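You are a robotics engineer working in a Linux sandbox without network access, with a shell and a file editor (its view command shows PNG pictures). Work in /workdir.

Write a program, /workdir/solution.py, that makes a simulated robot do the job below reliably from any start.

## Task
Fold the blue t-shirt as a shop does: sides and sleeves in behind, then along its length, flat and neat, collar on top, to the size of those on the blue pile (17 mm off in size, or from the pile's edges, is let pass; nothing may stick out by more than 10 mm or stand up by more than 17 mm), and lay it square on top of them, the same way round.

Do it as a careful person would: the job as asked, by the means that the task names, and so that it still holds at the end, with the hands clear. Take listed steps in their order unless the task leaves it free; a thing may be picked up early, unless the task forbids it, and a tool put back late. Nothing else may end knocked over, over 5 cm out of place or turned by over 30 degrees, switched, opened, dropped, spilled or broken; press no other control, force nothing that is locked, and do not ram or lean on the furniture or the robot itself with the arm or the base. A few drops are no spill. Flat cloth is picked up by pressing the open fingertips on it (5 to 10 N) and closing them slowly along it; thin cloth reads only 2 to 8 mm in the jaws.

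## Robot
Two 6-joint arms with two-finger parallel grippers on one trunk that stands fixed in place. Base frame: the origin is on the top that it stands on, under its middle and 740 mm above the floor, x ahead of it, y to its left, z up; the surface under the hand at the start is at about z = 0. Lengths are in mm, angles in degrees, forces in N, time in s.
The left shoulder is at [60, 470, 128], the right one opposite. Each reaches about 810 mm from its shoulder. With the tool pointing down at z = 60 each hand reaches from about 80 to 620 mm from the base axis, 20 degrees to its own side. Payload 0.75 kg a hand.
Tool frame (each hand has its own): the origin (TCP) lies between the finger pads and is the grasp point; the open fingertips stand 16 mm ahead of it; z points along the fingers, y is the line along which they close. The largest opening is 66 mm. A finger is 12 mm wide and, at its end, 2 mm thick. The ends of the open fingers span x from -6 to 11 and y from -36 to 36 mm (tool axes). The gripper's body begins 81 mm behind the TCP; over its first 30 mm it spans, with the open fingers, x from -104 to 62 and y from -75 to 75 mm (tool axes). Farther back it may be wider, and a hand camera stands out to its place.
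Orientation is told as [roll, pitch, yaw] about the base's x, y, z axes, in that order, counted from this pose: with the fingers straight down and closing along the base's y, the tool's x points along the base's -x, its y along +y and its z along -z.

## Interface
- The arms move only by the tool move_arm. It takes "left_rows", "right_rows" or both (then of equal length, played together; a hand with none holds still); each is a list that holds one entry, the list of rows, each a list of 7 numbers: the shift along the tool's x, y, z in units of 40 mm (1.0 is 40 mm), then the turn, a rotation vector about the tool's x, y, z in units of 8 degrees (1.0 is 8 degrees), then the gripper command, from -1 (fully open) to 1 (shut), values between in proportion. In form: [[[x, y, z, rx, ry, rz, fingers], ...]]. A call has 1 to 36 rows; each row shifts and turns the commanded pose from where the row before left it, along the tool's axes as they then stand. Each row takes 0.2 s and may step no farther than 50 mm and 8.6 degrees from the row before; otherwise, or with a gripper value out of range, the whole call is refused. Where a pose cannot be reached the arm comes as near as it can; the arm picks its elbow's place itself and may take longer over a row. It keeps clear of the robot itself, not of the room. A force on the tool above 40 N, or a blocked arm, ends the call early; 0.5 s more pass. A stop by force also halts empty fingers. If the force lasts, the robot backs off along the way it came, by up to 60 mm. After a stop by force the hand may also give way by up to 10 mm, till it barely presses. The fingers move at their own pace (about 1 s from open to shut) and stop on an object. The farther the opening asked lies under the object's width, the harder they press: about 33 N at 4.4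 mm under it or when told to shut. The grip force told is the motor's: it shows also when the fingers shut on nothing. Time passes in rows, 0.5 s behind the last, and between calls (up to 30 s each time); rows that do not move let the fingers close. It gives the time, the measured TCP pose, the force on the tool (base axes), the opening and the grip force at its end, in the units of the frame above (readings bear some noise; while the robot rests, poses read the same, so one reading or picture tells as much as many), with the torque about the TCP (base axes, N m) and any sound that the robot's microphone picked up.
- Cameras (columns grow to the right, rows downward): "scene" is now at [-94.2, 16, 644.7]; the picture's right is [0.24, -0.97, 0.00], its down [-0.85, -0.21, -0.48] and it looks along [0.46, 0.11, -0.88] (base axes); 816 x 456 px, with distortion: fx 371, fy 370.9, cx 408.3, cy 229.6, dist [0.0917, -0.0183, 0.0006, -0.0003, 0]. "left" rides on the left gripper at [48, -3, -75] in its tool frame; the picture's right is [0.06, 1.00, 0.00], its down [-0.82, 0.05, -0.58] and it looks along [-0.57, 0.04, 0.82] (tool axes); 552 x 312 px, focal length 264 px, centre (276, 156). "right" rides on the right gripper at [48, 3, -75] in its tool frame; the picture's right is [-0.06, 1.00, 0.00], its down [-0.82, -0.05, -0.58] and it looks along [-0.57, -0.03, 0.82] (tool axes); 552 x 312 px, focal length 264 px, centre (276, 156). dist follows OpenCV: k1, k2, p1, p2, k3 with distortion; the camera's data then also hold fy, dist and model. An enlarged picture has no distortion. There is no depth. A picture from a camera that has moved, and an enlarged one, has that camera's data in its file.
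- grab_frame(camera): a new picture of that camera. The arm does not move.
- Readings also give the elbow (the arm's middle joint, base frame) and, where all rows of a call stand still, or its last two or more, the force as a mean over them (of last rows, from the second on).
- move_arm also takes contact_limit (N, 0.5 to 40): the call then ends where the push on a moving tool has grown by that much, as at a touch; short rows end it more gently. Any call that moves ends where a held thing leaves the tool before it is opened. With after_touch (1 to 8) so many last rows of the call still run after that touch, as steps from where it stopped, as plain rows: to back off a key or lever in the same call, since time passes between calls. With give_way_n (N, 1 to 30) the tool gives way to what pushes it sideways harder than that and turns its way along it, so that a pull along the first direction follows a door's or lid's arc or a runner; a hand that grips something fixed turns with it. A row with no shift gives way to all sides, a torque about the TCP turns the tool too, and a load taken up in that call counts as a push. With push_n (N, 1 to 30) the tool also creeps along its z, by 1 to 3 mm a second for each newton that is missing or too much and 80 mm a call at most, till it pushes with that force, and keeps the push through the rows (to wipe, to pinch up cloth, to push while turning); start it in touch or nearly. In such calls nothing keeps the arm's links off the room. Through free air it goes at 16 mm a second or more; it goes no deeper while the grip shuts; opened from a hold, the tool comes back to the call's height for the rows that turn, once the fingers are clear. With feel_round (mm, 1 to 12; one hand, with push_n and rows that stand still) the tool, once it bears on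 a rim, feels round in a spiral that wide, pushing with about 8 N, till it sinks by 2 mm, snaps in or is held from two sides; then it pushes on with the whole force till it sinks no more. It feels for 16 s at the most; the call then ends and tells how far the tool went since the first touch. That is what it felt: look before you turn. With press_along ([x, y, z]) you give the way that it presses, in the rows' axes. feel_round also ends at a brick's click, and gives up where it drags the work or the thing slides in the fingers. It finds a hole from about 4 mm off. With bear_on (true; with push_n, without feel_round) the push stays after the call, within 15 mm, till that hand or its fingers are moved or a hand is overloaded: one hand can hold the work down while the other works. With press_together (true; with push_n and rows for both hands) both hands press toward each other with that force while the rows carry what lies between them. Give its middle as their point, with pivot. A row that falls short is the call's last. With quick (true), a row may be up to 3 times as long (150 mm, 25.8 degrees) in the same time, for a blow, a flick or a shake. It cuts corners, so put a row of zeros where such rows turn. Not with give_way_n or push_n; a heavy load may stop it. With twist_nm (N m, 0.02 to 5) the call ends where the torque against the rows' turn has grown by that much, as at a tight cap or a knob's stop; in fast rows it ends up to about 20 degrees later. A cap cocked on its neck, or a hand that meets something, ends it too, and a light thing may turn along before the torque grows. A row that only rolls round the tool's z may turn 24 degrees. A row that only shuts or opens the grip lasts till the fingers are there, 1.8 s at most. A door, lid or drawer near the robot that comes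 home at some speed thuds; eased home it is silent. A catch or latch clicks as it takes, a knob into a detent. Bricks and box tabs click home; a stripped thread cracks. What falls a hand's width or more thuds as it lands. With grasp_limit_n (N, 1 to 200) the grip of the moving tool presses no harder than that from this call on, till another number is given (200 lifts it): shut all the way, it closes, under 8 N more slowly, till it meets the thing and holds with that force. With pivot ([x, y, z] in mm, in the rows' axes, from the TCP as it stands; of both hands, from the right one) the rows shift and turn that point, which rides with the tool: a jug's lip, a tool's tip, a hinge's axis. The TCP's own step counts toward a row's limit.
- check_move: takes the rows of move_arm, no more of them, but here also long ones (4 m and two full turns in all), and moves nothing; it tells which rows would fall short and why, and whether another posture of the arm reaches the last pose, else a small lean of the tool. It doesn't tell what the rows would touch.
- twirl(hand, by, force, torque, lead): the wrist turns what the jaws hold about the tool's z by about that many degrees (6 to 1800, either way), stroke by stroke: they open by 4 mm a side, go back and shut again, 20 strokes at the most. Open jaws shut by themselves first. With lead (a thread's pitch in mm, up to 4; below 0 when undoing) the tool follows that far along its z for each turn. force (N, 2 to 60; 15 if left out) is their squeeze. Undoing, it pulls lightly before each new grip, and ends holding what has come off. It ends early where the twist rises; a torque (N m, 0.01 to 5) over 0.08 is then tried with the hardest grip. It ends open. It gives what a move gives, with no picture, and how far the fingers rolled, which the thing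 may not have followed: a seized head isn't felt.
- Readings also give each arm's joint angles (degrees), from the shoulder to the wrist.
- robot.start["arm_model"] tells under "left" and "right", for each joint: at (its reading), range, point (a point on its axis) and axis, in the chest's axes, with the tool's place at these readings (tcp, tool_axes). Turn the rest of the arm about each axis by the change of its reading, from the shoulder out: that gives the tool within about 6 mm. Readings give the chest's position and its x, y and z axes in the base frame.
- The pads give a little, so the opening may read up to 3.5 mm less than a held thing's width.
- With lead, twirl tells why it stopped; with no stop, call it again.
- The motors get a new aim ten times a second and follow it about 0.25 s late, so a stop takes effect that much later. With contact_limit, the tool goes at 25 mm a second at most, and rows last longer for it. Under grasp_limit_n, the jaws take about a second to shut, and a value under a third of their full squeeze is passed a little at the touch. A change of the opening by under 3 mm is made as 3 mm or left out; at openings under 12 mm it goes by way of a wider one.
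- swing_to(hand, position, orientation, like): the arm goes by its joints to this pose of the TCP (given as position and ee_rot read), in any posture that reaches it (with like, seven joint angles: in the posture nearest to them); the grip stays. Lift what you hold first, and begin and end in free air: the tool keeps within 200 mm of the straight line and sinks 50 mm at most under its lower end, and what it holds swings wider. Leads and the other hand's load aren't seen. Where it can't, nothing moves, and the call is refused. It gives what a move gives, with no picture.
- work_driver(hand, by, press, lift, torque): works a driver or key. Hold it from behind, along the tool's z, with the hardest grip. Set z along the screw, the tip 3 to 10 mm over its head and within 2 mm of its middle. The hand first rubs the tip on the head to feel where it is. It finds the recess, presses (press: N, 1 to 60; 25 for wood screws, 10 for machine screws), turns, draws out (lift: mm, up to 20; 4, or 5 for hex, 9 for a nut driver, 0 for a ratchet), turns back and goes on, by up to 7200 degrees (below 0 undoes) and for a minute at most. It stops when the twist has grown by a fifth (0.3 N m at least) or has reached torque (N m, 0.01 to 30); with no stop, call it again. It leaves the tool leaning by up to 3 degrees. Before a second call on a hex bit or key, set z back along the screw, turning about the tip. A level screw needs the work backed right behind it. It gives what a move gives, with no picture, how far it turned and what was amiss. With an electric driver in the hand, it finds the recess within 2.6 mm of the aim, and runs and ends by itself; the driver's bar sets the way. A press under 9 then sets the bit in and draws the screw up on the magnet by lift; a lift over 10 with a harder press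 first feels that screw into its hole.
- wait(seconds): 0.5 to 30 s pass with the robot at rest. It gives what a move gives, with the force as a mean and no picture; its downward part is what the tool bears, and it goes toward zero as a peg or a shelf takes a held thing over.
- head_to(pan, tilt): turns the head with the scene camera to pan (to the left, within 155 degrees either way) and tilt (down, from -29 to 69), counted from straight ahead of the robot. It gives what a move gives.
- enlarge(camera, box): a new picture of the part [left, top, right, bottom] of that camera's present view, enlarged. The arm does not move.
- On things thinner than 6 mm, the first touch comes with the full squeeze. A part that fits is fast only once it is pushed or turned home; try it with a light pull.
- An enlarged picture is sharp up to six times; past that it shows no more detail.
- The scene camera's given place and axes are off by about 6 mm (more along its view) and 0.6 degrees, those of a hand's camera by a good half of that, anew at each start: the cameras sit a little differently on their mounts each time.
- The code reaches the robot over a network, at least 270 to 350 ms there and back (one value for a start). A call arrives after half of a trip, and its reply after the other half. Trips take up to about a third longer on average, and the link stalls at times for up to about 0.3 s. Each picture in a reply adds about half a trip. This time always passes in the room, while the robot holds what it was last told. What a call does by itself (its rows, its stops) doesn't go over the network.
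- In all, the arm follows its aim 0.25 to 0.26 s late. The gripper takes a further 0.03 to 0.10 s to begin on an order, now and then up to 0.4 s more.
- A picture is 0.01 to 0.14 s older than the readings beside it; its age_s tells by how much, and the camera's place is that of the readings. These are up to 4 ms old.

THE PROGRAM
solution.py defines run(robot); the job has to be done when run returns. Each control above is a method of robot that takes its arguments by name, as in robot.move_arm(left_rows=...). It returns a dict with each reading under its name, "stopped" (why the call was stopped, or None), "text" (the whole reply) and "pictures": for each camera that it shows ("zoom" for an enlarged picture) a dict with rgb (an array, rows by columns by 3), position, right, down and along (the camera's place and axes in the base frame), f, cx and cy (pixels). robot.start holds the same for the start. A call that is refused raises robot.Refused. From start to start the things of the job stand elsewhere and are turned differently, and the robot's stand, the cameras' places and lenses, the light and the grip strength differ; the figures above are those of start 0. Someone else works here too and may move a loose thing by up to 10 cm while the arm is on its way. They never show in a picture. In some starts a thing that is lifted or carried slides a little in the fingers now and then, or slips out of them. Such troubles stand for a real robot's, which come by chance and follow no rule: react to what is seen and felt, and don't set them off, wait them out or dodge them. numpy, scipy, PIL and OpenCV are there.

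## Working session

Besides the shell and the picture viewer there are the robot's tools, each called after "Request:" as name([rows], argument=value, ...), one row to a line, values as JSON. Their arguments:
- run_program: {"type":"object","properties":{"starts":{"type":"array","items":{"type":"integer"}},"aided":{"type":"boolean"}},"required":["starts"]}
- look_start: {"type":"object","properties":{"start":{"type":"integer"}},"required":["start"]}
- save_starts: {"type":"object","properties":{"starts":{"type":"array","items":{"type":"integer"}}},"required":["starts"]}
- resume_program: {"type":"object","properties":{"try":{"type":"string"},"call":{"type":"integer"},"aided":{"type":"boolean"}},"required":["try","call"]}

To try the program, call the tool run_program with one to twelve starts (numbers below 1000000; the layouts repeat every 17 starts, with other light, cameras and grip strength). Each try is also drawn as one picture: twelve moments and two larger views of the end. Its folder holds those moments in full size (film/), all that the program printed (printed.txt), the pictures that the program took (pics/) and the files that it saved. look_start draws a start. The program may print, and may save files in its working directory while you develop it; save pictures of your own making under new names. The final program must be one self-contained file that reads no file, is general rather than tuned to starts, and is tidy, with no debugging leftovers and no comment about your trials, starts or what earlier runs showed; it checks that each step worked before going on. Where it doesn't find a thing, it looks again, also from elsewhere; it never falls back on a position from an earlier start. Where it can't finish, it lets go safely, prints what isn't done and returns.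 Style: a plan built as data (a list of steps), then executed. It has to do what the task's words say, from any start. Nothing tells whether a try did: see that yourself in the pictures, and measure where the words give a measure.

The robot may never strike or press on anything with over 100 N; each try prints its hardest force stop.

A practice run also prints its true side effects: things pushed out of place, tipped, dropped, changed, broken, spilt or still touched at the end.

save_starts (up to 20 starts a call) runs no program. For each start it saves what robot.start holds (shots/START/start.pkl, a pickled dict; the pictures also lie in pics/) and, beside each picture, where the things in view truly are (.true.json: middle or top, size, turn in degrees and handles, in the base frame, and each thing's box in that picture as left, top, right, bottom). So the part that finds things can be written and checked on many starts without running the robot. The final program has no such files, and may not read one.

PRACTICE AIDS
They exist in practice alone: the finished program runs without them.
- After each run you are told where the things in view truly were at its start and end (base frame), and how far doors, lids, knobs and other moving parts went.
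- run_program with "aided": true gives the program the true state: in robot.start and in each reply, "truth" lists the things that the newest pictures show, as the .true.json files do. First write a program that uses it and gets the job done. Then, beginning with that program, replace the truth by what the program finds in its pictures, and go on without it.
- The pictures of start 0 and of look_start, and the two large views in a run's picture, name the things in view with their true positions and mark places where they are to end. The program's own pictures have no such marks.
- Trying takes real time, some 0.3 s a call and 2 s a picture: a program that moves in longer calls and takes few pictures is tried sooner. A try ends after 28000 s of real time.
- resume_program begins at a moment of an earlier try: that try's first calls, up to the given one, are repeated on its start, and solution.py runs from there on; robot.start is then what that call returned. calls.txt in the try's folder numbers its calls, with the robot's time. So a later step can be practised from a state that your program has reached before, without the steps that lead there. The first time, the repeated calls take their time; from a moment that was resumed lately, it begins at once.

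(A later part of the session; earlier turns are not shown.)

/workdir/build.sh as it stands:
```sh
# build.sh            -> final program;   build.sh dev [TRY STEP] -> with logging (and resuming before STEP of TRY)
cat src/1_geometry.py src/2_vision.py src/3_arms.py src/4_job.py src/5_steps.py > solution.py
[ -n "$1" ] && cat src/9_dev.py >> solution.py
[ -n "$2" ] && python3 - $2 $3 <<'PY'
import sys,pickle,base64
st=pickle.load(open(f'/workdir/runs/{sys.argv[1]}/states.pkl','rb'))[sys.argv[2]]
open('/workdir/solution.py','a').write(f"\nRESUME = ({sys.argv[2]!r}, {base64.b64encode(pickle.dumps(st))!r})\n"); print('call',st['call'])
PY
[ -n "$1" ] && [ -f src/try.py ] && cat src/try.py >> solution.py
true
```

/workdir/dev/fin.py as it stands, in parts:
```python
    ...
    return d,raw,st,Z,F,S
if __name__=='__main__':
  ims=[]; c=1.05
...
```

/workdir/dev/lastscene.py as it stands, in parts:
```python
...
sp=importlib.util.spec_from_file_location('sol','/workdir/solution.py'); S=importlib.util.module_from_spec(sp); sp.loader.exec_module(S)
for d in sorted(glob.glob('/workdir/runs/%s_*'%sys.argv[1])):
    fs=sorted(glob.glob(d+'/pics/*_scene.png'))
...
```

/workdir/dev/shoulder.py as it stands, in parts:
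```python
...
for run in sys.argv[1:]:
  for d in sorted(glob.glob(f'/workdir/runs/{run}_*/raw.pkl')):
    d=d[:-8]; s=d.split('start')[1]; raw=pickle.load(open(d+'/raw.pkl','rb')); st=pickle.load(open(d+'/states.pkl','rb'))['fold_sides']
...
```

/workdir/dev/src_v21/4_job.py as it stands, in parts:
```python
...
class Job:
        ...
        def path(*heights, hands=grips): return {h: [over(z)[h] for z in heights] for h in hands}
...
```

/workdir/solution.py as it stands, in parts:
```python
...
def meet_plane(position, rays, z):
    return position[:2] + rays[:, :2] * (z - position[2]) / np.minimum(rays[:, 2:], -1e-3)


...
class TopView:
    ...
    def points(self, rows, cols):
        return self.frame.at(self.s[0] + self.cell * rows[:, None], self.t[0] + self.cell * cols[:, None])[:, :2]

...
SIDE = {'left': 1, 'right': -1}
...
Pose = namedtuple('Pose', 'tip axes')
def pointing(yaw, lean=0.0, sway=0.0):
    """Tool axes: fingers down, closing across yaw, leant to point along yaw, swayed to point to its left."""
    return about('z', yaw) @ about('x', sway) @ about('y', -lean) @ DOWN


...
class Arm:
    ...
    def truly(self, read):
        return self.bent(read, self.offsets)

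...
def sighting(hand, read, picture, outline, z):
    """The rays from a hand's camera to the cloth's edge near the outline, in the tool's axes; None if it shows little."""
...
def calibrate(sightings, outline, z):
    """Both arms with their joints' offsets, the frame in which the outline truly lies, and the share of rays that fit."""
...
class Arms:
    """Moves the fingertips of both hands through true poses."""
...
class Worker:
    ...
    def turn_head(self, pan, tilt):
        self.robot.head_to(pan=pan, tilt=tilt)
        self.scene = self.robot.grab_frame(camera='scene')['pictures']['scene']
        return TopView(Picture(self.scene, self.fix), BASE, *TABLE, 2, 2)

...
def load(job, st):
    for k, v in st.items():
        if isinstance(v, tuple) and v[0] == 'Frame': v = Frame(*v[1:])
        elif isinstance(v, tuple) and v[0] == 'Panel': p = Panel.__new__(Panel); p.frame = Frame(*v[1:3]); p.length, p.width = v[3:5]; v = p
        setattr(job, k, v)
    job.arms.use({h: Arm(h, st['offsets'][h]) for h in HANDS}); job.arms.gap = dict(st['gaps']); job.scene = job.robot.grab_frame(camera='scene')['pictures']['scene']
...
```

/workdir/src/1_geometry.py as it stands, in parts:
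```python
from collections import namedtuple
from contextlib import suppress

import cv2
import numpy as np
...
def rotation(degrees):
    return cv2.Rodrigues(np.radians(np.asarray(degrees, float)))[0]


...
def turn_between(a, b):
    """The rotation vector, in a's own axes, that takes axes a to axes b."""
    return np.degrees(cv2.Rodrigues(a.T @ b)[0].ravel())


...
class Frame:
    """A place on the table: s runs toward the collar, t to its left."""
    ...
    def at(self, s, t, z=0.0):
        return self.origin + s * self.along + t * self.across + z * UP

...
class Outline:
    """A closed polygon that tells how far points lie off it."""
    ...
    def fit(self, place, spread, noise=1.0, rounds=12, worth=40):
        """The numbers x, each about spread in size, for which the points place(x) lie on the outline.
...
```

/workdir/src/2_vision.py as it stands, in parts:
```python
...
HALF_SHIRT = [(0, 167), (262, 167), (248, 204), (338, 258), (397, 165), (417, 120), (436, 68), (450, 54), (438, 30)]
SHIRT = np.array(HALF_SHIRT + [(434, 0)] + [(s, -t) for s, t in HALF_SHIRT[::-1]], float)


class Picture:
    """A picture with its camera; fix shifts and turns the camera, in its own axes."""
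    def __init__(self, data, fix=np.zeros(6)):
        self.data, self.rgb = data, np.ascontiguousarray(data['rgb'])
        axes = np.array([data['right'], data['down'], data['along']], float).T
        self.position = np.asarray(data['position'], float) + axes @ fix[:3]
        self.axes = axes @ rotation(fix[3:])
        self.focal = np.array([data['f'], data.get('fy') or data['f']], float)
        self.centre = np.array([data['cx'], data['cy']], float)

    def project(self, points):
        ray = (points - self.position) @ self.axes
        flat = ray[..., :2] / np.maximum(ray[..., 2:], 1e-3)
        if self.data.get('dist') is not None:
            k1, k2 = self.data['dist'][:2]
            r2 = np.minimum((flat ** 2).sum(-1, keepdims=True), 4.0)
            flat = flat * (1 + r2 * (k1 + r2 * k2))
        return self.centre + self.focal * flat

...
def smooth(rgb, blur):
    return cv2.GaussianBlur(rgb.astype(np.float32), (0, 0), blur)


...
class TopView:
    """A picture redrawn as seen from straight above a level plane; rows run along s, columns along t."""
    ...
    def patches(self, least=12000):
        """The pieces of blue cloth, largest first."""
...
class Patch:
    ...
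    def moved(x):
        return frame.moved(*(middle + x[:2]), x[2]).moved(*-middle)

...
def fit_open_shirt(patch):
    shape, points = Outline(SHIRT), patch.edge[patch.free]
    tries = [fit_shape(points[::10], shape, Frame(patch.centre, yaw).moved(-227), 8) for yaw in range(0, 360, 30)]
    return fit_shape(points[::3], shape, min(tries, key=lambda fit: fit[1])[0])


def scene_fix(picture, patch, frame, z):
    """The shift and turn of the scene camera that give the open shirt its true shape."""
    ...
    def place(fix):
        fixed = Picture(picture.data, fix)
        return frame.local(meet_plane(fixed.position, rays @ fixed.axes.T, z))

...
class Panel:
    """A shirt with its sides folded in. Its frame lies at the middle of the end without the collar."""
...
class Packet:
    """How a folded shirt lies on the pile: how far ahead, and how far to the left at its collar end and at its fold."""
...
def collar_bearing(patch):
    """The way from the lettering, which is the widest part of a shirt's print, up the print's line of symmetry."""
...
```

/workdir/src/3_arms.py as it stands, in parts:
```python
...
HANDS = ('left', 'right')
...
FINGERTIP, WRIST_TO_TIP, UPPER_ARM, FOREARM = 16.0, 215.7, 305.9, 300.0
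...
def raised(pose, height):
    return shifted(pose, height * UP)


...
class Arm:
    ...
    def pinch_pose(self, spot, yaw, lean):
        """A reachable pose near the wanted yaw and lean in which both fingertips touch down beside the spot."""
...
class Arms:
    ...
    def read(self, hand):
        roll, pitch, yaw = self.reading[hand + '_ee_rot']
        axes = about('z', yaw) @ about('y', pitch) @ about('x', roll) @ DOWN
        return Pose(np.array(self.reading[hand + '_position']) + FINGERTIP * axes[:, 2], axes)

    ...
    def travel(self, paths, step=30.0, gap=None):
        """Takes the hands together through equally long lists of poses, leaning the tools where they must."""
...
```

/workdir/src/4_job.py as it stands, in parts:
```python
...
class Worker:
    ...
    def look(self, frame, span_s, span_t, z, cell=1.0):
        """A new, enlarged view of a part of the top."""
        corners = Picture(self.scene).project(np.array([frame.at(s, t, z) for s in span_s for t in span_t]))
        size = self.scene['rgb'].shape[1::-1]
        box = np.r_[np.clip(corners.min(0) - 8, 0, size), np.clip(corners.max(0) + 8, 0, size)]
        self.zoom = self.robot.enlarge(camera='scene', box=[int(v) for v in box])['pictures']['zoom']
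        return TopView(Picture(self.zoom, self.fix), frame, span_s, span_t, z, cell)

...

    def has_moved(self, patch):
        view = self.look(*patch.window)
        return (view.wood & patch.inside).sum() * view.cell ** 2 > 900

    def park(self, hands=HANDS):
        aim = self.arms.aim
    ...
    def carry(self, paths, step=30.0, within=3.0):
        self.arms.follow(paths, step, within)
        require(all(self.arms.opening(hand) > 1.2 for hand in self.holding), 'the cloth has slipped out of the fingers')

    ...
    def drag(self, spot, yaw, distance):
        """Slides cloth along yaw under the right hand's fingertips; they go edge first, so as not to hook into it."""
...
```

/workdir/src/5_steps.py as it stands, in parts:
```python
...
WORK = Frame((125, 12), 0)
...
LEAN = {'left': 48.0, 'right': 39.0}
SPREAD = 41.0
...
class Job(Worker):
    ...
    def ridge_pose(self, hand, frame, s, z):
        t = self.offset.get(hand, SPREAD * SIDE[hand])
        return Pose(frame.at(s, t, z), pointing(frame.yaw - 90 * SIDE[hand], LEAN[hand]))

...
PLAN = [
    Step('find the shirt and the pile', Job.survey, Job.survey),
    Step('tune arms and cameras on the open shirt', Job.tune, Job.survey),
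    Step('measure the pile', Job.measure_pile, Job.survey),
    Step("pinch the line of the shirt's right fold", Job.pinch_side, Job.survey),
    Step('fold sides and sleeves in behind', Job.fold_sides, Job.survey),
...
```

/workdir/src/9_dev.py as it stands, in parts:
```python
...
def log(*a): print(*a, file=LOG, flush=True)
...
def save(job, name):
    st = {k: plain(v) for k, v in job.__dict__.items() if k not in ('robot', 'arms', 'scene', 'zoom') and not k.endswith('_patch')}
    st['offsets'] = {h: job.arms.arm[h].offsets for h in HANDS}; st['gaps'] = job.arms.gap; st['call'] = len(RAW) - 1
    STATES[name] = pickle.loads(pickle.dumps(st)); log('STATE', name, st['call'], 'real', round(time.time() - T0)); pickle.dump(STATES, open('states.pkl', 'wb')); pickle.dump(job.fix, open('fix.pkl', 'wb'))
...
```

```bash
cd /workdir; grep -A2 "drag" runs/033_start183/log.txt | cut -c1-190 | head -70
```

```text
TRUE extra drag -14
139 overhead/drag/hover t=308.8
   r aim=[216.1, -197.7, 94.0] lag=[2.3, -0.3, 8.2] F=[-0.2, -0.2, 4.3] w=40.0 r=[-1.5, 1.4, 105.4]
140 overhead/drag/press t=310.6
   r aim=[216.1, -197.7, 64.0] lag=[0.0, 2.3, -0.0] F=[0.1, 0.2, 3.7] w=40.0 r=[-1.2, 1.6, 105.7]
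141 overhead/drag/press t=313.4
   r aim=[216.1, -195.4, 64.0] lag=[-0.4, -0.2, -6.9] F=[0.1, 0.7, 3.6] w=40.0 r=[-1.1, 1.5, 105.8]
142 overhead/drag/press t=315.1
   r aim=[216.1, -195.4, 64.0] lag=[-0.2, 0.1, -9.3] F=[-0.6, 0.1, 4.4] w=40.0 r=[-1.1, 1.5, 105.9]
143 overhead/drag/press t=316.7
   r aim=[216.1, -195.4, 64.0] lag=[-0.1, 0.2, -11.4] F=[-0.4, 0.1, 5.2] w=40.0 r=[-1.1, 1.5, 105.9]
144 overhead/drag/press t=318.4
   r aim=[216.1, -195.4, 64.0] lag=[-0.1, 0.1, -11.8] F=[0.5, 0.3, 5.1] w=40.0 r=[-1.1, 1.5, 105.8]
145 overhead/drag t=320.5
   r aim=[221.6, -212.5, 64.0] lag=[-3.2, 5.5, -14.3] F=[2.2, 9.9, 5.5] w=40.0 r=[-0.9, 1.1, 105.8]
146 overhead/drag t=322.1
   r aim=[218.5, -207.0, 99.6] lag=[0.4, -7.2, -9.3] F=[0.4, 1.0, -5.5] w=40.0 r=[0.0, 2.4, 105.5]
147 overhead/drag/park t=324.7
   r aim=[340.0, -440.0, 220.0] lag=[-0.6, -3.8, -2.9] F=[-5.3, 0.1, -4.7] w=40.0 r=[0.6, 2.3, 86.7]
TRUE seen collar -14 fold +12 ahead +24 turn +0 reach 140 180 | far +129 -204 near -4 -83 hem +96 -36 top 224
TRUE extra drag 14
150 overhead/drag/hover t=328.7
   r aim=[216.1, -197.7, 94.0] lag=[2.7, -6.4, 0.8] F=[0.8, 0.6, 3.2] w=40.0 r=[-0.9, 2.5, 105.3]
151 overhead/drag/press t=330.4
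   r aim=[216.1, -197.7, 64.0] lag=[2.1, -0.7, -0.1] F=[0.7, 1.4, 4.2] w=40.0 r=[-1.0, 1.4, 105.4]
152 overhead/drag/press t=333.1
   r aim=[218.1, -198.4, 63.9] lag=[-0.4, 0.5, -5.4] F=[0.1, -0.2, 4.8] w=40.0 r=[-1.0, 1.3, 105.5]
153 overhead/drag/press t=334.8
   r aim=[218.1, -198.4, 63.9] lag=[-0.6, 0.2, -8.0] F=[0.0, -0.2, 4.7] w=40.0 r=[-0.9, 1.4, 105.5]
154 overhead/drag/press t=336.5
   r aim=[218.1, -198.4, 63.9] lag=[-0.7, 0.4, -10.5] F=[0.0, -0.2, 4.2] w=40.0 r=[-0.9, 1.4, 105.5]
155 overhead/drag/press t=338.2
   r aim=[218.1, -198.4, 63.9] lag=[-0.5, 0.4, -12.0] F=[0.9, 1.1, 4.3] w=40.0 r=[-1.0, 1.3, 105.5]
156 overhead/drag t=340.3
   r aim=[212.6, -181.3, 63.9] lag=[1.7, -4.1, -16.6] F=[-2.3, -9.5, 4.6] w=39.8 r=[-0.8, 1.5, 104.6]
157 overhead/drag t=341.9
   r aim=[214.3, -185.4, 97.3] lag=[-4.6, 1.0, -9.8] F=[1.2, 0.9, -4.8] w=40.0 r=[-0.2, 2.4, 105.1]
158 overhead/drag/park t=344.4
   r aim=[340.0, -440.0, 220.0] lag=[-1.4, 7.5, -4.3] F=[-5.8, 0.0, -3.9] w=40.0 r=[0.5, 1.5, 87.6]
TRUE seen collar -14 fold +12 ahead +24 turn +0 reach 142 180 | far +93 -155 near +nan +nan hem +96 -31 top 220
```

```bash
cd /workdir; cat > /tmp/b.py <<'E'
import pickle,glob,numpy as np
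for d in sorted(glob.glob('/workdir/runs/03[03]_*')):
    L=open(d+'/log.txt').read().split('\n'); out=[]
    import re
    for i,l in enumerate(L):
        if re.match(r'\d+ \S*drag(/press)? t=',l):
            m=re.search(r'aim=(\[.*?\]) lag=(\[.*?\]) F=(\[.*?\]) w=(\S+)',L[i+1]); a,g,F=(np.array(eval(m.group(k))) for k in (1,2,3))
            out.append(('P' if 'press' in l else 'D')+'%.0f/%.0f'%((a+g)[2],F[2]))
    print(d[-12:],' '.join(out))
E
python3 /tmp/b.py
```

```text
030_start125 
033_start170 P66/5 P59/5 P56/5 P55/5 P54/5 D51/3 D91/-6 P63/3 P58/4 P56/4 P54/5 P52/5 D51/5 D90/-6
033_start171 P65/5 P58/5 P56/4 P55/5 P54/4 D50/6 D90/-6 P64/4 P58/5 P56/6 P54/7 P54/6 D51/5 D91/-6
033_start173 P62/4 P56/4 P54/6 P54/4 P53/5 D50/6 D95/-6 P65/5 P59/4 P56/5 P55/5 P54/4 D51/7 D93/-5
033_start174 P62/4 P57/4 P56/4 P53/4 P53/5 D50/6 D92/-5 P62/5 P56/4 P54/5 P53/5 D50/6 D91/-4
033_start175 P64/4 P59/4 P56/6 P54/5 P51/4 D43/-0 D89/-6 P62/3 P56/4 P54/6 P52/4 P49/4 D41/3 D86/-6
033_start177 P65/4 P59/4 P57/4 P56/5 P55/5 D50/4 D88/-5 P64/3 P58/3 P56/3 P54/5 P53/4 D50/7 D88/-6
033_start179 P64/5 P57/5 P55/4 P54/5 D50/5 D90/-6 P63/4 P58/5 P56/5 P54/6 P53/4 D51/7 D92/-6
033_start182 P64/4 P57/5 P55/5 P54/5 P54/5 D50/7 D90/-5 P62/4 P57/5 P55/4 P53/6 P53/6 D51/7 D92/-5
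033_start183 P64/4 P57/4 P55/4 P53/5 P52/5 D50/6 D90/-6 P64/4 P58/5 P56/5 P53/4 P52/4 D47/5 D88/-5
033_start185 P64/4 P57/5 P55/5 P53/4 P52/6 D50/5 D90/-6 P63/5 P58/5 P54/5 P54/5 D50/8 D90/-6
033_start186 P64/4 P59/4 P57/5 P55/6 P54/4 D50/5 D94/-5 P64/4 P58/5 P56/4 P54/6 P53/5 D51/5 D94/-6 P63/4 P58/5 P56/4 P54/5 P54/5 D52/6 D92/-5
033_start203 P63/4 P58/4 P56/5 P55/3 P54/7 D50/8 D95/-6 P63/5 P58/4 P55/4 P55/6 D51/4 D95/-5 P63/4 P58/5 P57/5 P55/6 P54/6 D51/6 D97/-5
```

```bash
cd /workdir; ls runs/033_start183/pics | tail -22; python3 - <<'E'
from PIL import Image
import numpy as np,glob
fs=sorted(glob.glob('runs/033_start183/pics/*_zoom.png'))[-6:]
print(fs)
ims=[np.array(Image.open(f).convert('RGB').resize((612,340))) for f in fs]
Image.fromarray(np.vstack([np.hstack(ims[:3]),np.hstack(ims[3:])])).save('/tmp/t.png')
E
```

```text
162_zoom.json
162_zoom.png
163_zoom.json
163_zoom.png
164_zoom.json
164_zoom.png
165_zoom.json
165_zoom.png
167_scene.json
167_scene.png
169_right.json
169_right.png
171_scene.json
171_scene.png
182_zoom.json
182_zoom.png
183_zoom.json
183_zoom.png
194_zoom.json
194_zoom.png
195_zoom.json
195_zoom.png
['runs/033_start183/pics/164_zoom.png', 'runs/033_start183/pics/165_zoom.png', 'runs/033_start183/pics/182_zoom.png', 'runs/033_start183/pics/183_zoom.png', 'runs/033_start183/pics/194_zoom.png', 'runs/033_start183/pics/195_zoom.png']
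```

View /tmp/t.png

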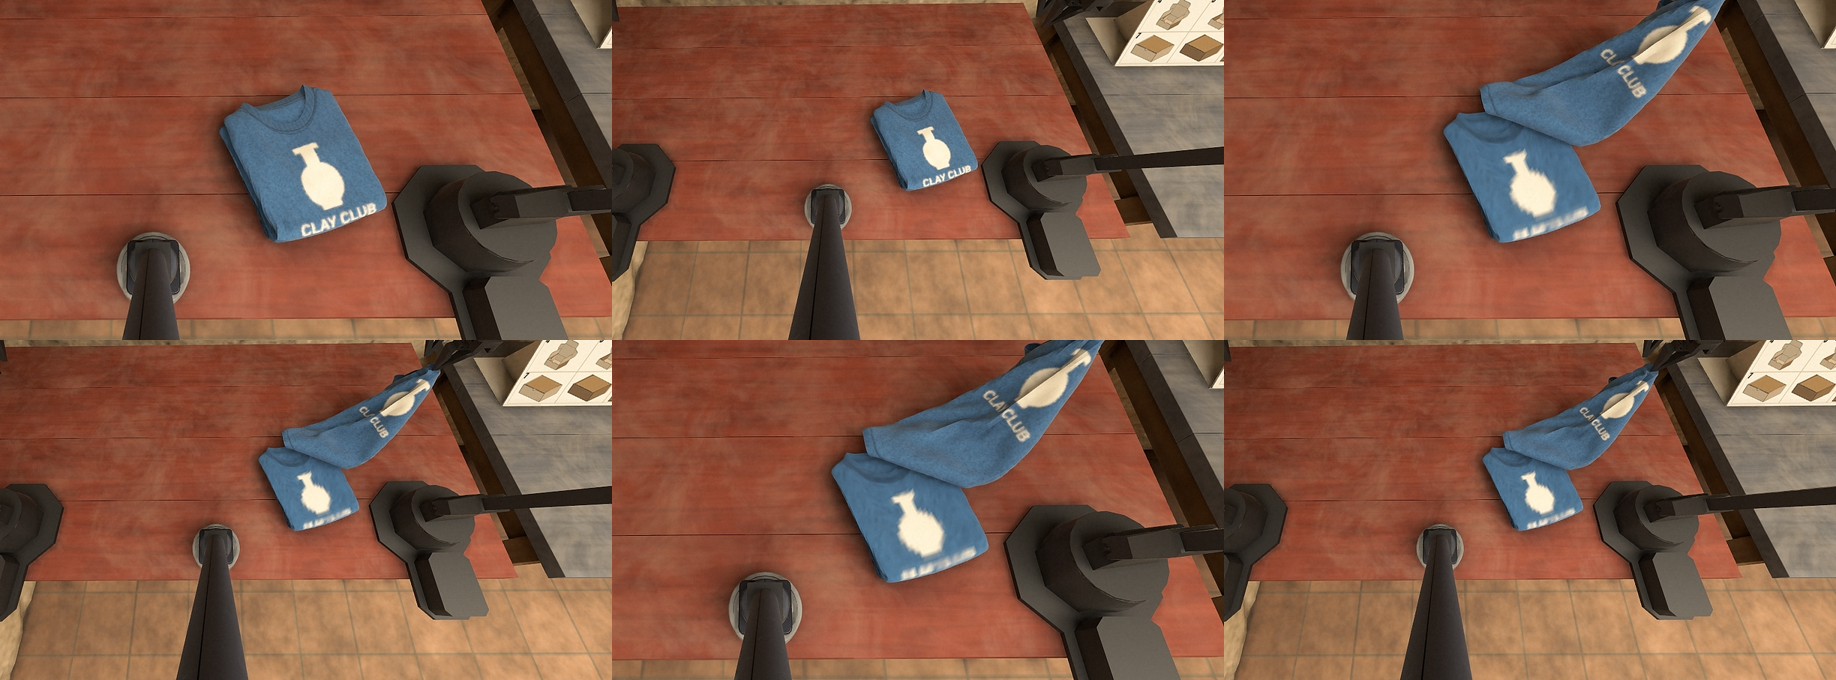

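```bash
cd /workdir; cp solution.py /tmp/old_dev.py; sh build.sh; cp solution.py /tmp/old.py; python3 - <<'E'
import re
p='src/1_geometry.py'; s=open(p).read()
s=s.replace("from contextlib import suppress\n","from contextlib import suppress\nfrom functools import cached_property\n"); open(p,'w').write(s)
p='src/2_vision.py'; s=open(p).read()
s=s.replace("for s, t in HALF_SHIRT[::-1]], float)\n","for s, t in HALF_SHIRT[::-1]], float)\nWOOD = np.array([136, 73, 53], np.float32)\n")
s=s.replace("self.data, self.rgb = data, np.ascontiguousarray(data['rgb'])","self.data = data")
s=s.replace('''    def project(self, points):''','''    @cached_property
    def rgb(self):
        """The colours, scaled so that the wooden top looks the same under any cast and brightness."""
        rgb = np.ascontiguousarray(self.data['rgb'], np.float32)
        few = rgb[::4, ::4]
        wood = few[(few[..., 1] < 0.68 * few[..., 0]) & (few[..., 0] > 50)]
        return rgb * WOOD / np.median(wood, axis=0) if len(wood) > 300 else rgb

    def project(self, points):''')
s=s.replace("cv2.GaussianBlur(rgb.astype(np.float32), (0, 0), blur)","cv2.GaussianBlur(rgb, (0, 0), blur)")
open(p,'w').write(s)
E
sh build.sh; cat > dev/regress.py <<'E'
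"""compare old and new vision on recorded pictures"""
import sys,glob,json,pickle,numpy as np,importlib.util
from PIL import Image
from multiprocessing import Pool
def mod(p,n):
    sp=importlib.util.spec_from_file_location(n,p); S=importlib.util.module_from_spec(sp); sp.loader.exec_module(S); return S
O,N=mod('/tmp/old.py','o'),mod('/workdir/solution.py','n')
def data(f):
    j=json.load(open(f[:-4]+'.json')); j['rgb']=np.array(Image.open(f).convert('RGB')); return j
def one(d):
    raw=pickle.load(open(d+'/raw.pkl','rb')); st=pickle.load(open(d+'/states.pkl','rb')); out=[]
    zs=sorted(glob.glob(d+'/pics/*_zoom.png')); hs=sorted(f for f in glob.glob(d+'/pics/*_left.png')+glob.glob(d+'/pics/*_right.png') if '000_' not in f)[:16]
    grabs=[(r[2]['camera'],r[3]) for r in raw if r[0]=='grab_frame' and r[2]['camera']!='scene'][:16]
    wh=[r[1] for r in raw if r[0]=='enlarge']
    for S in (O,N):
        sh=S.Frame(*st['tune']['shirt'][1:]); win=((-30,480),(-290,290),2,1.5)
        z=data(zs[0]); p=S.TopView(S.Picture(z),sh,*win).patches()[0]; sh,m=S.fit_open_shirt(p); fix=S.scene_fix(S.Picture(z),p,sh,2)
        p=S.TopView(S.Picture(data(zs[1]),fix),sh,*win).patches()[0]; sh,m=S.fit_open_shirt(p); ol=S.Outline(p.corners); seen=[]
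        for f,(h,r) in zip(hs,grabs):
            a=S.Arms.__new__(S.Arms); a.reading=r; seen.append(S.sighting(h,a.read(h),S.Picture(data(f)),ol,2))
        seen=[s for s in seen if s]; arms,fr,share=S.calibrate(seen,ol,2)
        i=[k for k,w in enumerate(wh) if w=='pinch_side/has_moved'][0]
        p=S.TopView(S.Picture(data(zs[i-1]),fix),sh,*win).patches()[0]; v=S.TopView(S.Picture(data(zs[i]),fix),*p.window)
        tips=np.array([arms[h].truly(S.Pose(np.array([300.,0,10]),S.pointing(-90*S.SIDE[h],20))).tip for h in S.HANDS])
        out.append((len(seen),share,m,(v.wood&p.inside).sum()*2.25,tips,fr))
    a,b=out; return '%s views %d %d share %.2f %.2f miss %.1f %.1f moved %4d %4d  dtip %s dframe %s'%(d[-12:],a[0],b[0],a[1],b[1],a[2],b[2],a[3],b[3],(b[4]-a[4]).round(1).ravel(),(b[5].origin-a[5].origin)[:2].round(1))
if __name__=='__main__':
    for l in Pool(4).map(one,[d for r in sys.argv[1:] for d in sorted(glob.glob('/workdir/runs/%s_*'%r))]): print(l)
E
nproc; OMP_NUM_THREADS=1 python3 dev/regress.py 032 033
```

```text
2multiprocessing.pool.RemoteTraceback: 
"""
Traceback (most recent call last):
  File "/workdir/dev/regress.py", line 20, in one
    a=S.Arms.__new__(S.Arms); a.reading=r; seen.append(S.sighting(h,a.read(h),S.Picture(data(f)),ol,2))
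                                                                    ~~~~~~^^^
  File "/tmp/old.py", line 483, in read
    roll, pitch, yaw = self.reading[hand + '_ee_rot']
                       ~~~~~~~~~~~~^^^^^^^^^^^^^^^^^^
KeyError: 'left_ee_rot'
"""

The above exception was the direct cause of the following exception:

Traceback (most recent call last):
  File "/workdir/dev/regress.py", line 28, in <module>
    for l in Pool(4).map(one,[d for r in sys.argv[1:] for d in sorted(glob.glob('/workdir/runs/%s_*'%r))]): print(l)
             ~~~~~~~~~~~^^^^^^^^^^^^^^^^^^^^^^^^^^^^^^^^^^^^^^^^^^^^^^^^^^^^^^^^^^^^^^^^^^^^^^^^^^^^^^^^^^
KeyError: 'left_ee_rot'
```

```bash
cd /workdir; sed -i "s/grabs=\[(r\[2\]\['camera'\],r\[3\]) for r in raw if/grabs=[(r[2]['camera'],raw[k-1][3]) for k,r in enumerate(raw) if/; s/Pool(4)/Pool(2)/" dev/regress.py; time OMP_NUM_THREADS=1 python3 dev/regress.py 032 033
```

```text
multiprocessing.pool.RemoteTraceback: 
"""
Traceback (most recent call last):
  File "/workdir/dev/regress.py", line 22, in one
    i=[k for k,w in enumerate(wh) if w=='pinch_side/has_moved'][0]
      ~~~~~~~~~~~~~~~~~~~~~~~~~~~~~~~~~~~~~~~~~~~~~~~~~~~~~~~~~^^^
IndexError: list index out of range
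"""

The above exception was the direct cause of the following exception:

Traceback (most recent call last):
  File "/workdir/dev/regress.py", line 28, in <module>
    for l in Pool(2).map(one,[d for r in sys.argv[1:] for d in sorted(glob.glob('/workdir/runs/%s_*'%r))]): print(l)
             ~~~~~~~~~~~^^^^^^^^^^^^^^^^^^^^^^^^^^^^^^^^^^^^^^^^^^^^^^^^^^^^^^^^^^^^^^^^^^^^^^^^^^^^^^^^^^
IndexError: list index out of range

real	0m4.962s
user	0m9.154s
sys	0m0.136s
```

```bash
cd /workdir; python3 -c "
import pickle
raw=pickle.load(open('runs/033_start170/raw.pkl','rb')); print([r[1] for r in raw if r[0]=='enlarge'])"; sed -i "s/w=='pinch_side\/has_moved'/'pinch_side' in w and 'has_moved' in w/" dev/regress.py
```

```text
['tune/measure_shirt/find/look', 'tune/measure_shirt/find/look', 'tune/has_moved/look', 'measure_pile/find/look', 'pinch_side/measure_shirt/find/look', 'pinch_side/has_moved/look', 'fold_sides/far_fold/far_fold/look', 'fold_sides/far_fold/far_fold/look', 'measure_strip/find/look', 'nudge_pile/measure_pile/find/look', 'pinch_fold/measure_strip/find/look', 'pinch_fold/has_moved/look', 'bring_to_pile/measure_pile/find/look', 'bring_to_pile/has_moved/look', 'lay_down/release/look', 'lay_down/release/look', 'square_up/measure_packet/measure_packet/find/look', 'square_up/measure_packet', 'inspect/measure_packet/measure_packet/find/look', 'inspect/measure_packet']
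```

```bash
cd /workdir; time OMP_NUM_THREADS=1 python3 dev/regress.py 032 033 2>&1 | tail -30
```

```text
032_start136 views 16 16 share 0.93 0.93 miss 1.1 1.1 moved    6   20  dtip [0.5 0.4 0.3 0.4 0.2 0.4] dframe [0.9 0.1]
032_start138 views 14 14 share 0.96 0.97 miss 1.1 1.1 moved    9   18  dtip [ 0.7  1.   0.9  0.  -0.  -0.1] dframe [0.6 0.2]
032_start139 views 16 16 share 0.98 0.97 miss 1.2 1.1 moved   18    2  dtip [ 0.7  0.3 -0.1  0.8 -0.3  0. ] dframe [0.7 0. ]
032_start141 views 16 16 share 0.92 0.95 miss 1.2 1.2 moved    0    0  dtip [-0.2 -0.1 -0.7  0.1  0.1 -0.5] dframe [-0.1 -0.2]
032_start142 views 16 16 share 0.98 0.97 miss 1.1 1.1 moved    0    0  dtip [ 0.3 -0.4  0.7  0.5 -0.3  0.3] dframe [ 0.6 -1.1]
032_start145 views 15 15 share 0.93 0.95 miss 1.1 1.1 moved    0    0  dtip [-0.2  0.1 -0.3 -0.1  0.1 -0.1] dframe [-0.2 -0.3]
032_start148 views 16 16 share 0.98 0.98 miss 1.1 1.1 moved    0    0  dtip [ 0.2 -0.3 -0.3  0.7  0.1  0.7] dframe [-0.2  2.6]
032_start149 views 16 16 share 0.94 0.95 miss 1.1 1.1 moved    0    0  dtip [ 1.4  0.6 -0.8 -0.2  0.1  0.1] dframe [ 0.5 -0.3]
032_start150 views 15 15 share 0.94 0.91 miss 1.2 1.2 moved    0    0  dtip [ 1.1  0.7  0.2 -0.7 -0.7  0.1] dframe [0.2 0.1]
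032_start151 views 16 16 share 0.97 0.96 miss 1.1 1.1 moved    0    0  dtip [1.  0.4 0.2 1.1 0.7 0.5] dframe [1.2 0.1]
032_start152 views 15 15 share 0.92 0.96 miss 1.1 1.1 moved   65    2  dtip [ 0.5  0.5 -0.7  0.5  1.1 -0.1] dframe [ 0.8 -0.2]
032_start169 views 15 15 share 0.93 0.95 miss 1.3 1.2 moved   13    4  dtip [ 2.2  1.1  0.2  0.9 -0.3  0. ] dframe [ 2.9 -0.7]
033_start170 views 16 16 share 0.95 0.94 miss 1.1 1.2 moved    0    0  dtip [ 0.7 -0.   0.1  0.5  0.2 -0.2] dframe [ 0.2 -0.5]
033_start171 views 16 16 share 0.92 0.95 miss 1.1 1.1 moved    0    6  dtip [-0.3  0.1  0.6 -0.2 -0.3 -0.1] dframe [-1.5  2.4]
033_start173 views 16 16 share 0.98 0.98 miss 1.1 1.1 moved    0    0  dtip [ 0.3  0.   0.2  1.2  0.3 -0.2] dframe [0.7 0.1]
033_start174 views 14 14 share 0.97 0.95 miss 1.2 1.1 moved    9    9  dtip [ 0.8  0.4  0.2  0.2  0.7 -0.6] dframe [0.8 0.6]
033_start175 views 16 16 share 0.92 0.92 miss 1.4 1.2 moved 10309   92  dtip [ 0.4  0.2  0.8 -0.2  0.   0.3] dframe [-2.5 -2. ]
033_start177 views 14 14 share 0.91 0.92 miss 1.1 1.2 moved    9    9  dtip [ 0.1 -0.1 -0.2 -0.2  0.6  0.2] dframe [-0.1  0. ]
033_start179 views 16 16 share 0.94 0.95 miss 1.1 1.1 moved    0    0  dtip [ 1.4  1.4  2.1 -0.1  0.2 -0.4] dframe [-2.6  5.1]
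033_start182 views 16 16 share 0.98 0.98 miss 1.1 1.0 moved    0    0  dtip [ 0.3  0.6  1.4  0.3  0.3 -0.3] dframe [ 0.6 -0.5]
033_start183 views 15 15 share 0.92 0.92 miss 1.2 1.1 moved   74    2  dtip [ 0.3  0.  -0.6  0.9  1.4  0.1] dframe [-0.4  1.8]
033_start185 views 16 16 share 0.98 0.97 miss 1.1 1.1 moved    0    0  dtip [ 1.   0.8  1.   0.6 -0.4 -0.1] dframe [0.7 0.3]
033_start186 views 15 15 share 0.93 0.95 miss 1.2 1.2 moved    0    0  dtip [ 0.4  0.1  0.1  0.2 -0.1 -0.3] dframe [ 1.1 -0.8]
033_start203 views 16 16 share 0.94 0.96 miss 1.2 1.1 moved    6    0  dtip [ 1.   0.6 -1.2  0.6  1.4 -0. ] dframe [1.1 0.6]
real	0m32.728s
user	1m2.981s
sys	0m0.941s
```

```bash
cd /workdir; cat > dev/regress2.py <<'E'
import sys; sys.path.insert(0,'/workdir/dev')
from regress import *
def two(d):
    raw=pickle.load(open(d+'/raw.pkl','rb')); ST=pickle.load(open(d+'/states.pkl','rb')); st=ST[list(ST)[-1]]; fix=st['fix']
    zs=sorted(glob.glob(d+'/pics/*_zoom.png')); wh=[r[1] for r in raw if r[0]=='enlarge']; line=d[-12:]
    def idx(*k,n=0): 
        l=[i for i,w in enumerate(wh) if all(x in w for x in k)]; return l[n] if l else None
    res=[]
    for S in (O,N):
        r=[]; P=S.Frame(*st['pile'][1:])
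        def find(i,place,*win): return min(S.TopView(S.Picture(data(zs[i]),fix),*win).patches(),key=lambda p:np.linalg.norm(p.centre-place[:2]))
        i=idx('bring_to_pile','find',n=-1)
        if i is None: return line
        p=find(i,P.origin,S.Frame(P.origin,0),(-200,180),(-180,200),32,1.); t=S.Panel(p,S.collar_bearing(p)); r+=[*t.frame.origin[:2],t.frame.yaw,t.length,t.width]
        v=S.TopView(S.Picture(data(zs[idx('bring_to_pile','has_moved',n=-1)]),fix),*p.window); mv=[(v.wood&p.inside).sum()]
        M=S.WORK.moved(0,88); p=find(idx('pinch_fold','find',n=-1),M.at(225,0),M,(-60,500),(-190,190),4,1.); t=S.Panel(p,0); r+=[*t.frame.origin[:2],t.frame.yaw,t.length,t.width]
        v=S.TopView(S.Picture(data(zs[idx('pinch_fold','has_moved',n=-1)]),fix),*p.window); mv+=[(v.wood&p.inside).sum()]
        k=S.Packet(find(idx('measure_packet','find'),P.origin,P,(-190,230),(-180,180),62,1.),P); r+=[k.turn,k.collar_left,k.fold_left,k.far_edge,*k.reach]
        res.append((np.array(r),mv))
    return line+' '+' '.join('%+4.1f'%x for x in res[1][0]-res[0][0])+' moved %s %s'%(np.array(res[0][1]),np.array(res[1][1]))
if __name__=='__main__':
    for l in Pool(2).map(two,[d for r in sys.argv[1:] for d in sorted(glob.glob('/workdir/runs/%s_*'%r))]): print(l)
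E
time OMP_NUM_THREADS=1 python3 dev/regress2.py 032 033 2>&1 | tail -30
```

```text
032_start136 -0.3 -0.1 -0.0 +0.1 -0.3 +0.0 +0.0 -0.0 -1.0 -0.0 +0.0 +0.0 -0.0 +0.0 +0.0 +0.0 moved [ 0 37] [ 0 78]
032_start138 -0.4 -0.2 +0.1 +0.3 -0.8 +0.1 -0.0 -0.0 -0.0 -0.0 +0.0 -0.1 +0.0 -0.0 +0.0 -0.0 moved [ 0 17] [ 0 88]
032_start139 -0.1 -0.0 +0.0 +0.1 +0.6 -0.4 +0.2 -0.1 +2.3 +1.0 +0.0 -0.1 +0.1 +4.0 +0.0 +0.0 moved [ 0 38] [0 2]
032_start141 +1.9 -0.7 -0.0 -2.2 -0.3 -0.0 -0.0 +0.0 +0.0 +0.0 +0.0 -0.1 +0.0 -1.0 -0.0 +0.0 moved [0 1] [0 0]
032_start142 +0.7 -0.2 -0.0 -0.7 -0.3 -0.0 +0.0 -0.0 +0.0 -0.0 +0.0 -0.1 -0.0 -0.0 +0.0 +0.0 moved [0 0] [0 0]
032_start145 +0.0 +0.0 -0.0 -0.0 -0.0 -0.0 -0.2 +0.1 +0.1 +0.9 +0.0 -0.0 +0.0 +0.0 +0.0 +0.0 moved [0 9] [0 9]
032_start148 +4.6 -0.2 +0.1 -4.7 -1.0 +0.3 -0.2 +0.1 -3.2 -1.9 +2.0 +0.1 +0.0 -4.0 -1.0 +0.0 moved [0 0] [0 4]
032_start149 +1.4 +0.5 +0.0 -2.1 -1.0 +0.5 -0.3 +0.1 -1.5 -2.0 +0.0 +0.0 +0.1 -0.0 -1.0 -1.0 moved [0 0] [0 0]
032_start150 -0.4 -0.3 +0.2 +0.5 -2.0 +0.0 -0.0 -0.0 -0.0 -0.5 +0.0 -0.1 +0.1 -0.0 +0.0 +0.0 moved [ 0 54] [  0 158]
032_start151 +0.1 +0.0 +0.1 -0.6 -0.9 +0.6 +0.2 -0.0 -2.6 -1.8 +2.0 +0.3 -0.0 -1.0 -1.0 +0.0 moved [0 0] [0 0]
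032_start152 -0.2 -0.2 +0.1 +0.3 -0.0 -0.2 +0.1 -0.0 +1.2 -0.0 -2.0 +0.0 +0.0 +0.0 +0.0 +1.0 moved [0 2] [0 0]
032_start169 +0.0 -0.0 +0.0 -0.0 -0.0 -0.2 +0.1 -0.1 +1.2 +1.0 +0.0 -0.1 +0.0 +0.5 +0.0 +0.0 moved [  0 312] [  0 122]
033_start170 -0.7 -0.3 +0.1 +0.2 -0.9 +0.3 +0.1 -0.0 -1.2 -0.9 -2.0 -0.2 +0.1 -1.0 -0.0 -1.0 moved [0 3] [ 0 25]
033_start171 -0.0 -0.0 +0.0 +0.0 -0.0 -0.2 -0.0 -0.0 +1.1 +0.0 +2.0 -0.0 +0.0 +0.0 +0.0 +0.0 moved [  0 282] [  0 323]
033_start173 -0.1 -0.0 +0.0 +0.1 -0.1 -0.1 +0.4 -0.1 +1.2 +0.4 +0.0 -0.1 +0.1 -0.5 +0.0 -1.0 moved [0 6] [0 1]
033_start174 -0.1 +0.1 +0.0 -0.8 +0.0 -0.0 -0.0 +0.0 +0.0 +0.0 +0.0 -0.0 -0.0 +0.0 +0.0 +0.0 moved [ 0 13] [ 0 25]
033_start175
033_start177 -0.7 -0.2 +0.0 +0.7 +0.3 -0.2 -0.1 -0.0 +1.2 +0.8 +0.0 -0.0 +0.0 +0.0 +0.0 +0.0 moved [  0 384] [  0 412]
033_start179 +0.2 +0.0 -0.0 -0.2 +0.0 -0.0 +0.2 -0.0 -0.0 +0.5 +0.0 -0.1 +0.1 +0.0 +0.0 +0.0 moved [0 0] [0 0]
033_start182 +1.3 -0.1 -0.0 -1.3 -0.1 +0.2 +0.2 -0.0 -0.3 -1.3 +0.0 -1.6 +0.5 -1.0 +0.0 -1.0 moved [0 2] [0 3]
033_start183 -0.0 -0.1 +0.0 +0.0 +0.3 -0.2 +0.0 -0.0 +0.2 +0.1 +0.0 +0.0 +0.0 +0.0 +0.0 +0.0 moved [ 0 49] [0 6]
033_start185 -0.3 -0.2 +0.0 +0.3 -0.0 +0.0 -0.1 +0.0 -0.0 +0.0 +0.0 -0.2 -0.0 -0.5 -1.0 +0.0 moved [0 0] [0 0]
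033_start186 -0.1 +0.0 -0.0 -0.9 -0.9 -0.0 +0.1 -0.0 +0.0 +0.6 +0.0 -0.1 +0.0 -1.0 +0.0 +0.0 moved [0 0] [0 0]
033_start203 -0.5 +0.0 -0.0 -0.6 -0.0 -0.1 -0.2 +0.0 +1.1 +0.8 +0.0 +0.1 -0.0 +0.0 +1.0 +0.0 moved [ 0 18] [0 9]
real	0m7.695s
user	0m13.229s
sys	0m1.016s
```

```bash
cd /workdir; cat > /tmp/c.py <<'E'
import sys; sys.path.insert(0,'/workdir/dev')
from regress import *
S=N; ims=[]
for d in ('033_start177','033_start171','032_start150'):
    d='/workdir/runs/'+d
    raw=pickle.load(open(d+'/raw.pkl','rb')); ST=pickle.load(open(d+'/states.pkl','rb')); st=ST[list(ST)[-1]]; fix=st['fix']
    zs=sorted(glob.glob(d+'/pics/*_zoom.png')); wh=[r[1] for r in raw if r[0]=='enlarge']
    i=[i for i,w in enumerate(wh) if 'pinch_fold' in w and 'has_moved' in w][-1]; M=S.WORK.moved(0,88); win=(M,(-60,500),(-190,190),4,1.)
    p=S.TopView(S.Picture(data(zs[i-1]),fix),*win).patches()[0]; v=S.TopView(S.Picture(data(zs[i]),fix),*win); o=np.clip(v.rgb,0,255).astype('u1'); o[v.wood&p.inside]=(255,255,0); ims.append(o[::-1,::-1])
Image.fromarray(np.hstack(ims)).save('/tmp/t.png')
E
python3 /tmp/c.py
```

```text
(no output)
```

View /tmp/t.png

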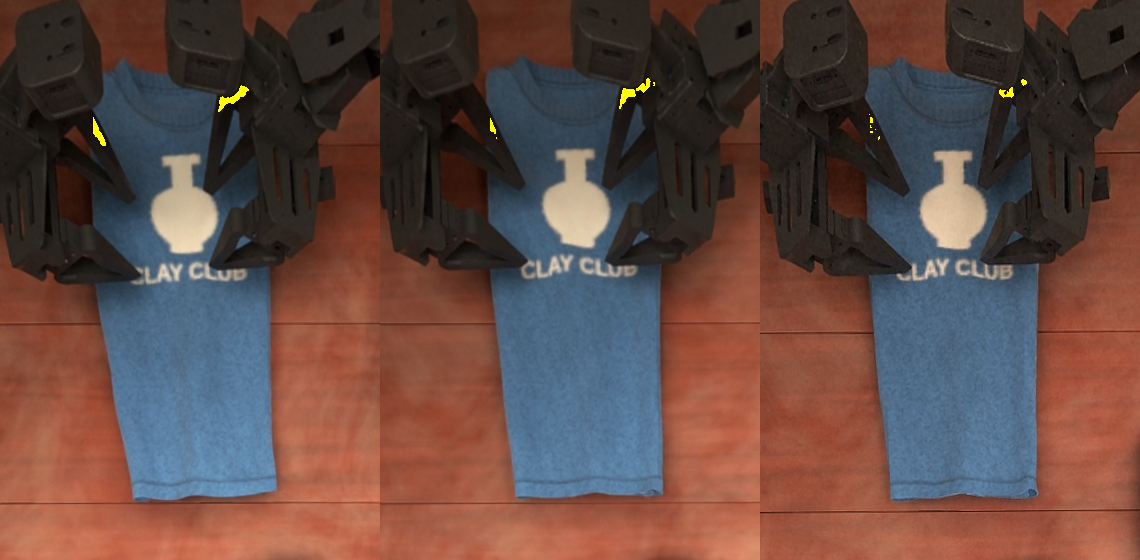

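```bash
cd /workdir; python3 - <<'E'
p='src/4_job.py'; s=open(p).read()
s=s.replace('''    def has_moved(self, patch):
        view = self.look(*patch.window)
        return (view.wood & patch.inside).sum() * view.cell ** 2 > 900
''','''    def has_moved(self, patch):
        """Whether bare, lit wood shows where the cloth lay."""
        view = self.look(*patch.window)
        return (view.wood & (view.rgb[..., 0] > 55) & patch.inside).sum() * view.cell ** 2 > 900
''')
open(p,'w').write(s)
E
sh build.sh; sed -i 's/(v.wood&p.inside).sum()/(v.wood\&p.inside\&(v.rgb[...,0]>55)).sum()/g' dev/regress2.py; OMP_NUM_THREADS=1 python3 dev/regress2.py 032 033 2>&1 | awk '{print $1,$(NF-1),$NF}' | tr '\n' ';'; python3 dev/dry.py 0 3 14; awk 'length>120' solution.py | wc -l; awk '{ if (length>m) m=length } END {print m}' solution.py; wc solution.py; python3 -m pyflakes solution.py 2>&1 | head
```

```text
032_start136 [0 0];032_start138 [0 0];032_start139 [0 0];032_start141 [0 0];032_start142 [0 0];032_start145 [0 0];032_start148 [0 0];032_start149 [0 0];032_start150 [0 0];032_start151 [0 0];032_start152 [0 0];032_start169 [0 0];033_start170 [0 0];033_start171 [0 0];033_start173 [0 0];033_start174 [0 0];033_start175 033_start175 033_start175;033_start177 [0 0];033_start179 [0 0];033_start182 [0 0];033_start183 [0 0];033_start185 [0 0];033_start186 [0 0];033_start203 [0 0];===== 0
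Could not see that it lies square and neat: it does not lie on the pile.
Not done: see that it lies square and neat.
===== 3
Could not see that it lies square and neat: it does not lie on the pile.
Not done: see that it lies square and neat.
===== 14
Could not see that it lies square and neat: it does not lie on the pile.
Not done: see that it lies square and neat.
10
129
 1000  5684 47457 solution.py
python3.13: No module named pyflakes
```

```bash
cd /workdir; grep -n '.\{121,\}' src/[1-5]*.py; python3 - <<'E'
import ast,re
src=open('/workdir/solution.py').read(); t=ast.parse(src)
names=set()
for n in ast.walk(t):
    if isinstance(n,(ast.FunctionDef,ast.ClassDef)): names.add(n.name)
    if isinstance(n,ast.Attribute) and isinstance(n.ctx,ast.Store): names.add(n.attr)
    if isinstance(n,ast.Name) and isinstance(n.ctx,ast.Store): names.add(n.id)
    if isinstance(n,ast.arg): names.add(n.arg)
print([n for n in names if len(re.findall(r'\b'+n+r'\b',src))<2])
E
head -12 solution.py
```

```text
src/3_arms.py:46:    """For wrists, counted from the shoulder: the arm's bearing, and the upper arm's and forearm's angles from upright."""
src/3_arms.py:49:    upper = np.arctan2(np.hypot(x, y), z) - np.arccos((UPPER_ARM ** 2 + span ** 2 - FOREARM ** 2) / (2 * UPPER_ARM * span))
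src/3_arms.py:129:    """The rays from a hand's camera to the cloth's edge near the outline, in the tool's axes; None if it shows little."""
src/3_arms.py:143:    """Both arms with their joints' offsets, the frame in which the outline truly lies, and the share of rays that fit."""
src/3_arms.py:152:            points.append(meet_plane(tip + axes @ (seen.camera + mount[:3]), seen.rays @ (axes @ rotation(mount[3:])).T, z))
src/3_arms.py:206:        return [*map(float, shift / 40), *map(float, turn_between(last.axes, new.axes) / 8), float(np.clip(1 - gap / 33, -1, 1))]
src/3_arms.py:225:            off = {hand: [goal] for hand, goal in goals.items() if np.linalg.norm(goal.tip - self.aim[hand].tip) > within}
src/4_job.py:150:                arms.travel({hand: [raised(arms.aim[hand], min(0, 70 - arms.aim[hand].tip[2]))] for hand in self.holding}, 20)
src/5_steps.py:177:        grips = {hand: arms.arm[hand].pinch_pose(strip.at(fold, SIDE[hand] * (SPREAD + 1), 8), strip.yaw - 90 * SIDE[hand],
src/5_steps.py:197:        self.carry({hand: [self.ridge_pose(hand, frame.moved(0, t), s, z) for s, t, z in way] for hand in hands}, step, within)
[]
from collections import namedtuple
from contextlib import suppress
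from functools import cached_property

import cv2
import numpy as np
from scipy.spatial import cKDTree

UP = np.array([0.0, 0.0, 1.0])
LEVEL = np.array([1.0, 1.0, 0.0])
```

```bash
cd /workdir; python3 - <<'E'
def sub(p,*pairs):
    s=open(p).read()
    for a,b in pairs:
        assert s.count(a)==1,(p,a); s=s.replace(a,b)
    open(p,'w').write(s)
sub('src/1_geometry.py',("from collections import namedtuple\n",'''"""Folds the blue t-shirt and lays it square on the blue pile.

Both hands pinch the line of one side fold, hang the shirt up by it and lay it down over its own sides, which leaves
a strip, face up. They then pinch the strip across its middle and drape it on the pile with the collar half on top.
PLAN, at the end, lists the steps. Lengths are in mm and angles in degrees.
"""
from collections import namedtuple
'''))
sub('src/3_arms.py',
('"""For wrists, counted from the shoulder: the arm\'s bearing, and the upper arm\'s and forearm\'s angles from upright."""','"""The arm\'s bearing and the upper arm\'s and forearm\'s angles from upright; wrist counts from the shoulder."""'),
("    upper = np.arctan2(np.hypot(x, y), z) - np.arccos((UPPER_ARM ** 2 + span ** 2 - FOREARM ** 2) / (2 * UPPER_ARM * span))\n",
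 "    lift = np.arccos((UPPER_ARM ** 2 + span ** 2 - FOREARM ** 2) / (2 * UPPER_ARM * span))\n    upper = np.arctan2(np.hypot(x, y), z) - lift\n"),
("in the tool's axes; None if it shows little.","in the tool's axes; None if too few."),
('"""Both arms with their joints\' offsets, the frame in which the outline truly lies, and the share of rays that fit."""','"""Both arms with their joints\' offsets, the frame in which the outline lies, and the share of rays that fit."""'),
("            points.append(meet_plane(tip + axes @ (seen.camera + mount[:3]), seen.rays @ (axes @ rotation(mount[3:])).T, z))\n",
 "            rays = seen.rays @ (axes @ rotation(mount[3:])).T\n            points.append(meet_plane(tip + axes @ (seen.camera + mount[:3]), rays, z))\n"),
("        return [*map(float, shift / 40), *map(float, turn_between(last.axes, new.axes) / 8), float(np.clip(1 - gap / 33, -1, 1))]\n",
 "        return np.r_[shift / 40, turn_between(last.axes, new.axes) / 8, np.clip(1 - gap / 33, -1, 1)].tolist()\n"),
("            off = {hand: [goal] for hand, goal in goals.items() if np.linalg.norm(goal.tip - self.aim[hand].tip) > within}\n",
 "            off = {hand: [goal] for hand, goal in goals.items()\n                   if np.linalg.norm(goal.tip - self.aim[hand].tip) > within}\n"))
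sub('src/4_job.py',
("                arms.travel({hand: [raised(arms.aim[hand], min(0, 70 - arms.aim[hand].tip[2]))] for hand in self.holding}, 20)\n",
 "                arms.travel({hand: [raised(arms.aim[hand], min(0, 70 - arms.aim[hand].tip[2]))]\n                             for hand in self.holding}, 20)\n"))
sub('src/5_steps.py',
("""        grips = {hand: arms.arm[hand].pinch_pose(strip.at(fold, SIDE[hand] * (SPREAD + 1), 8), strip.yaw - 90 * SIDE[hand],
                                                 LEAN[hand]) for hand in HANDS}
""","""        grips = {hand: arms.arm[hand].pinch_pose(strip.at(fold, SIDE[hand] * (SPREAD + 1), 8),
                                                 strip.yaw - 90 * SIDE[hand], LEAN[hand]) for hand in HANDS}
"""),
("        self.carry({hand: [self.ridge_pose(hand, frame.moved(0, t), s, z) for s, t, z in way] for hand in hands}, step, within)\n",
 "        paths = {hand: [self.ridge_pose(hand, frame.moved(0, t), s, z) for s, t, z in way] for hand in hands}\n        self.carry(paths, step, within)\n"))
E
sh build.sh; grep -n '.\{121,\}' solution.py; python3 dev/dry.py 0 3 14 12; cp solution.py /workdir/dev/final_v1.py
```

```text
===== 0
Could not see that it lies square and neat: it does not lie on the pile.
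Not done: see that it lies square and neat.
===== 3
Could not see that it lies square and neat: it does not lie on the pile.
Not done: see that it lies square and neat.
===== 14
Could not see that it lies square and neat: it does not lie on the pile.
Not done: see that it lies square and neat.
===== 12
Could not bring the pile within reach of both arms: the pile lies out of reach.
Could not bring the pile within reach of both arms: the pile lies out of reach.
Could not bring the pile within reach of both arms: the pile lies out of reach.
Could not bring the pile within reach of both arms: the pile lies out of reach.
Could not bring the pile within reach of both arms: the pile lies out of reach.
Not done: bring the pile within reach of both arms; pinch the line of the fold across; lift it and bring it to the pile; lay it on the pile, collar on top; pat it flat; square it up; see that it lies square and neat.
```

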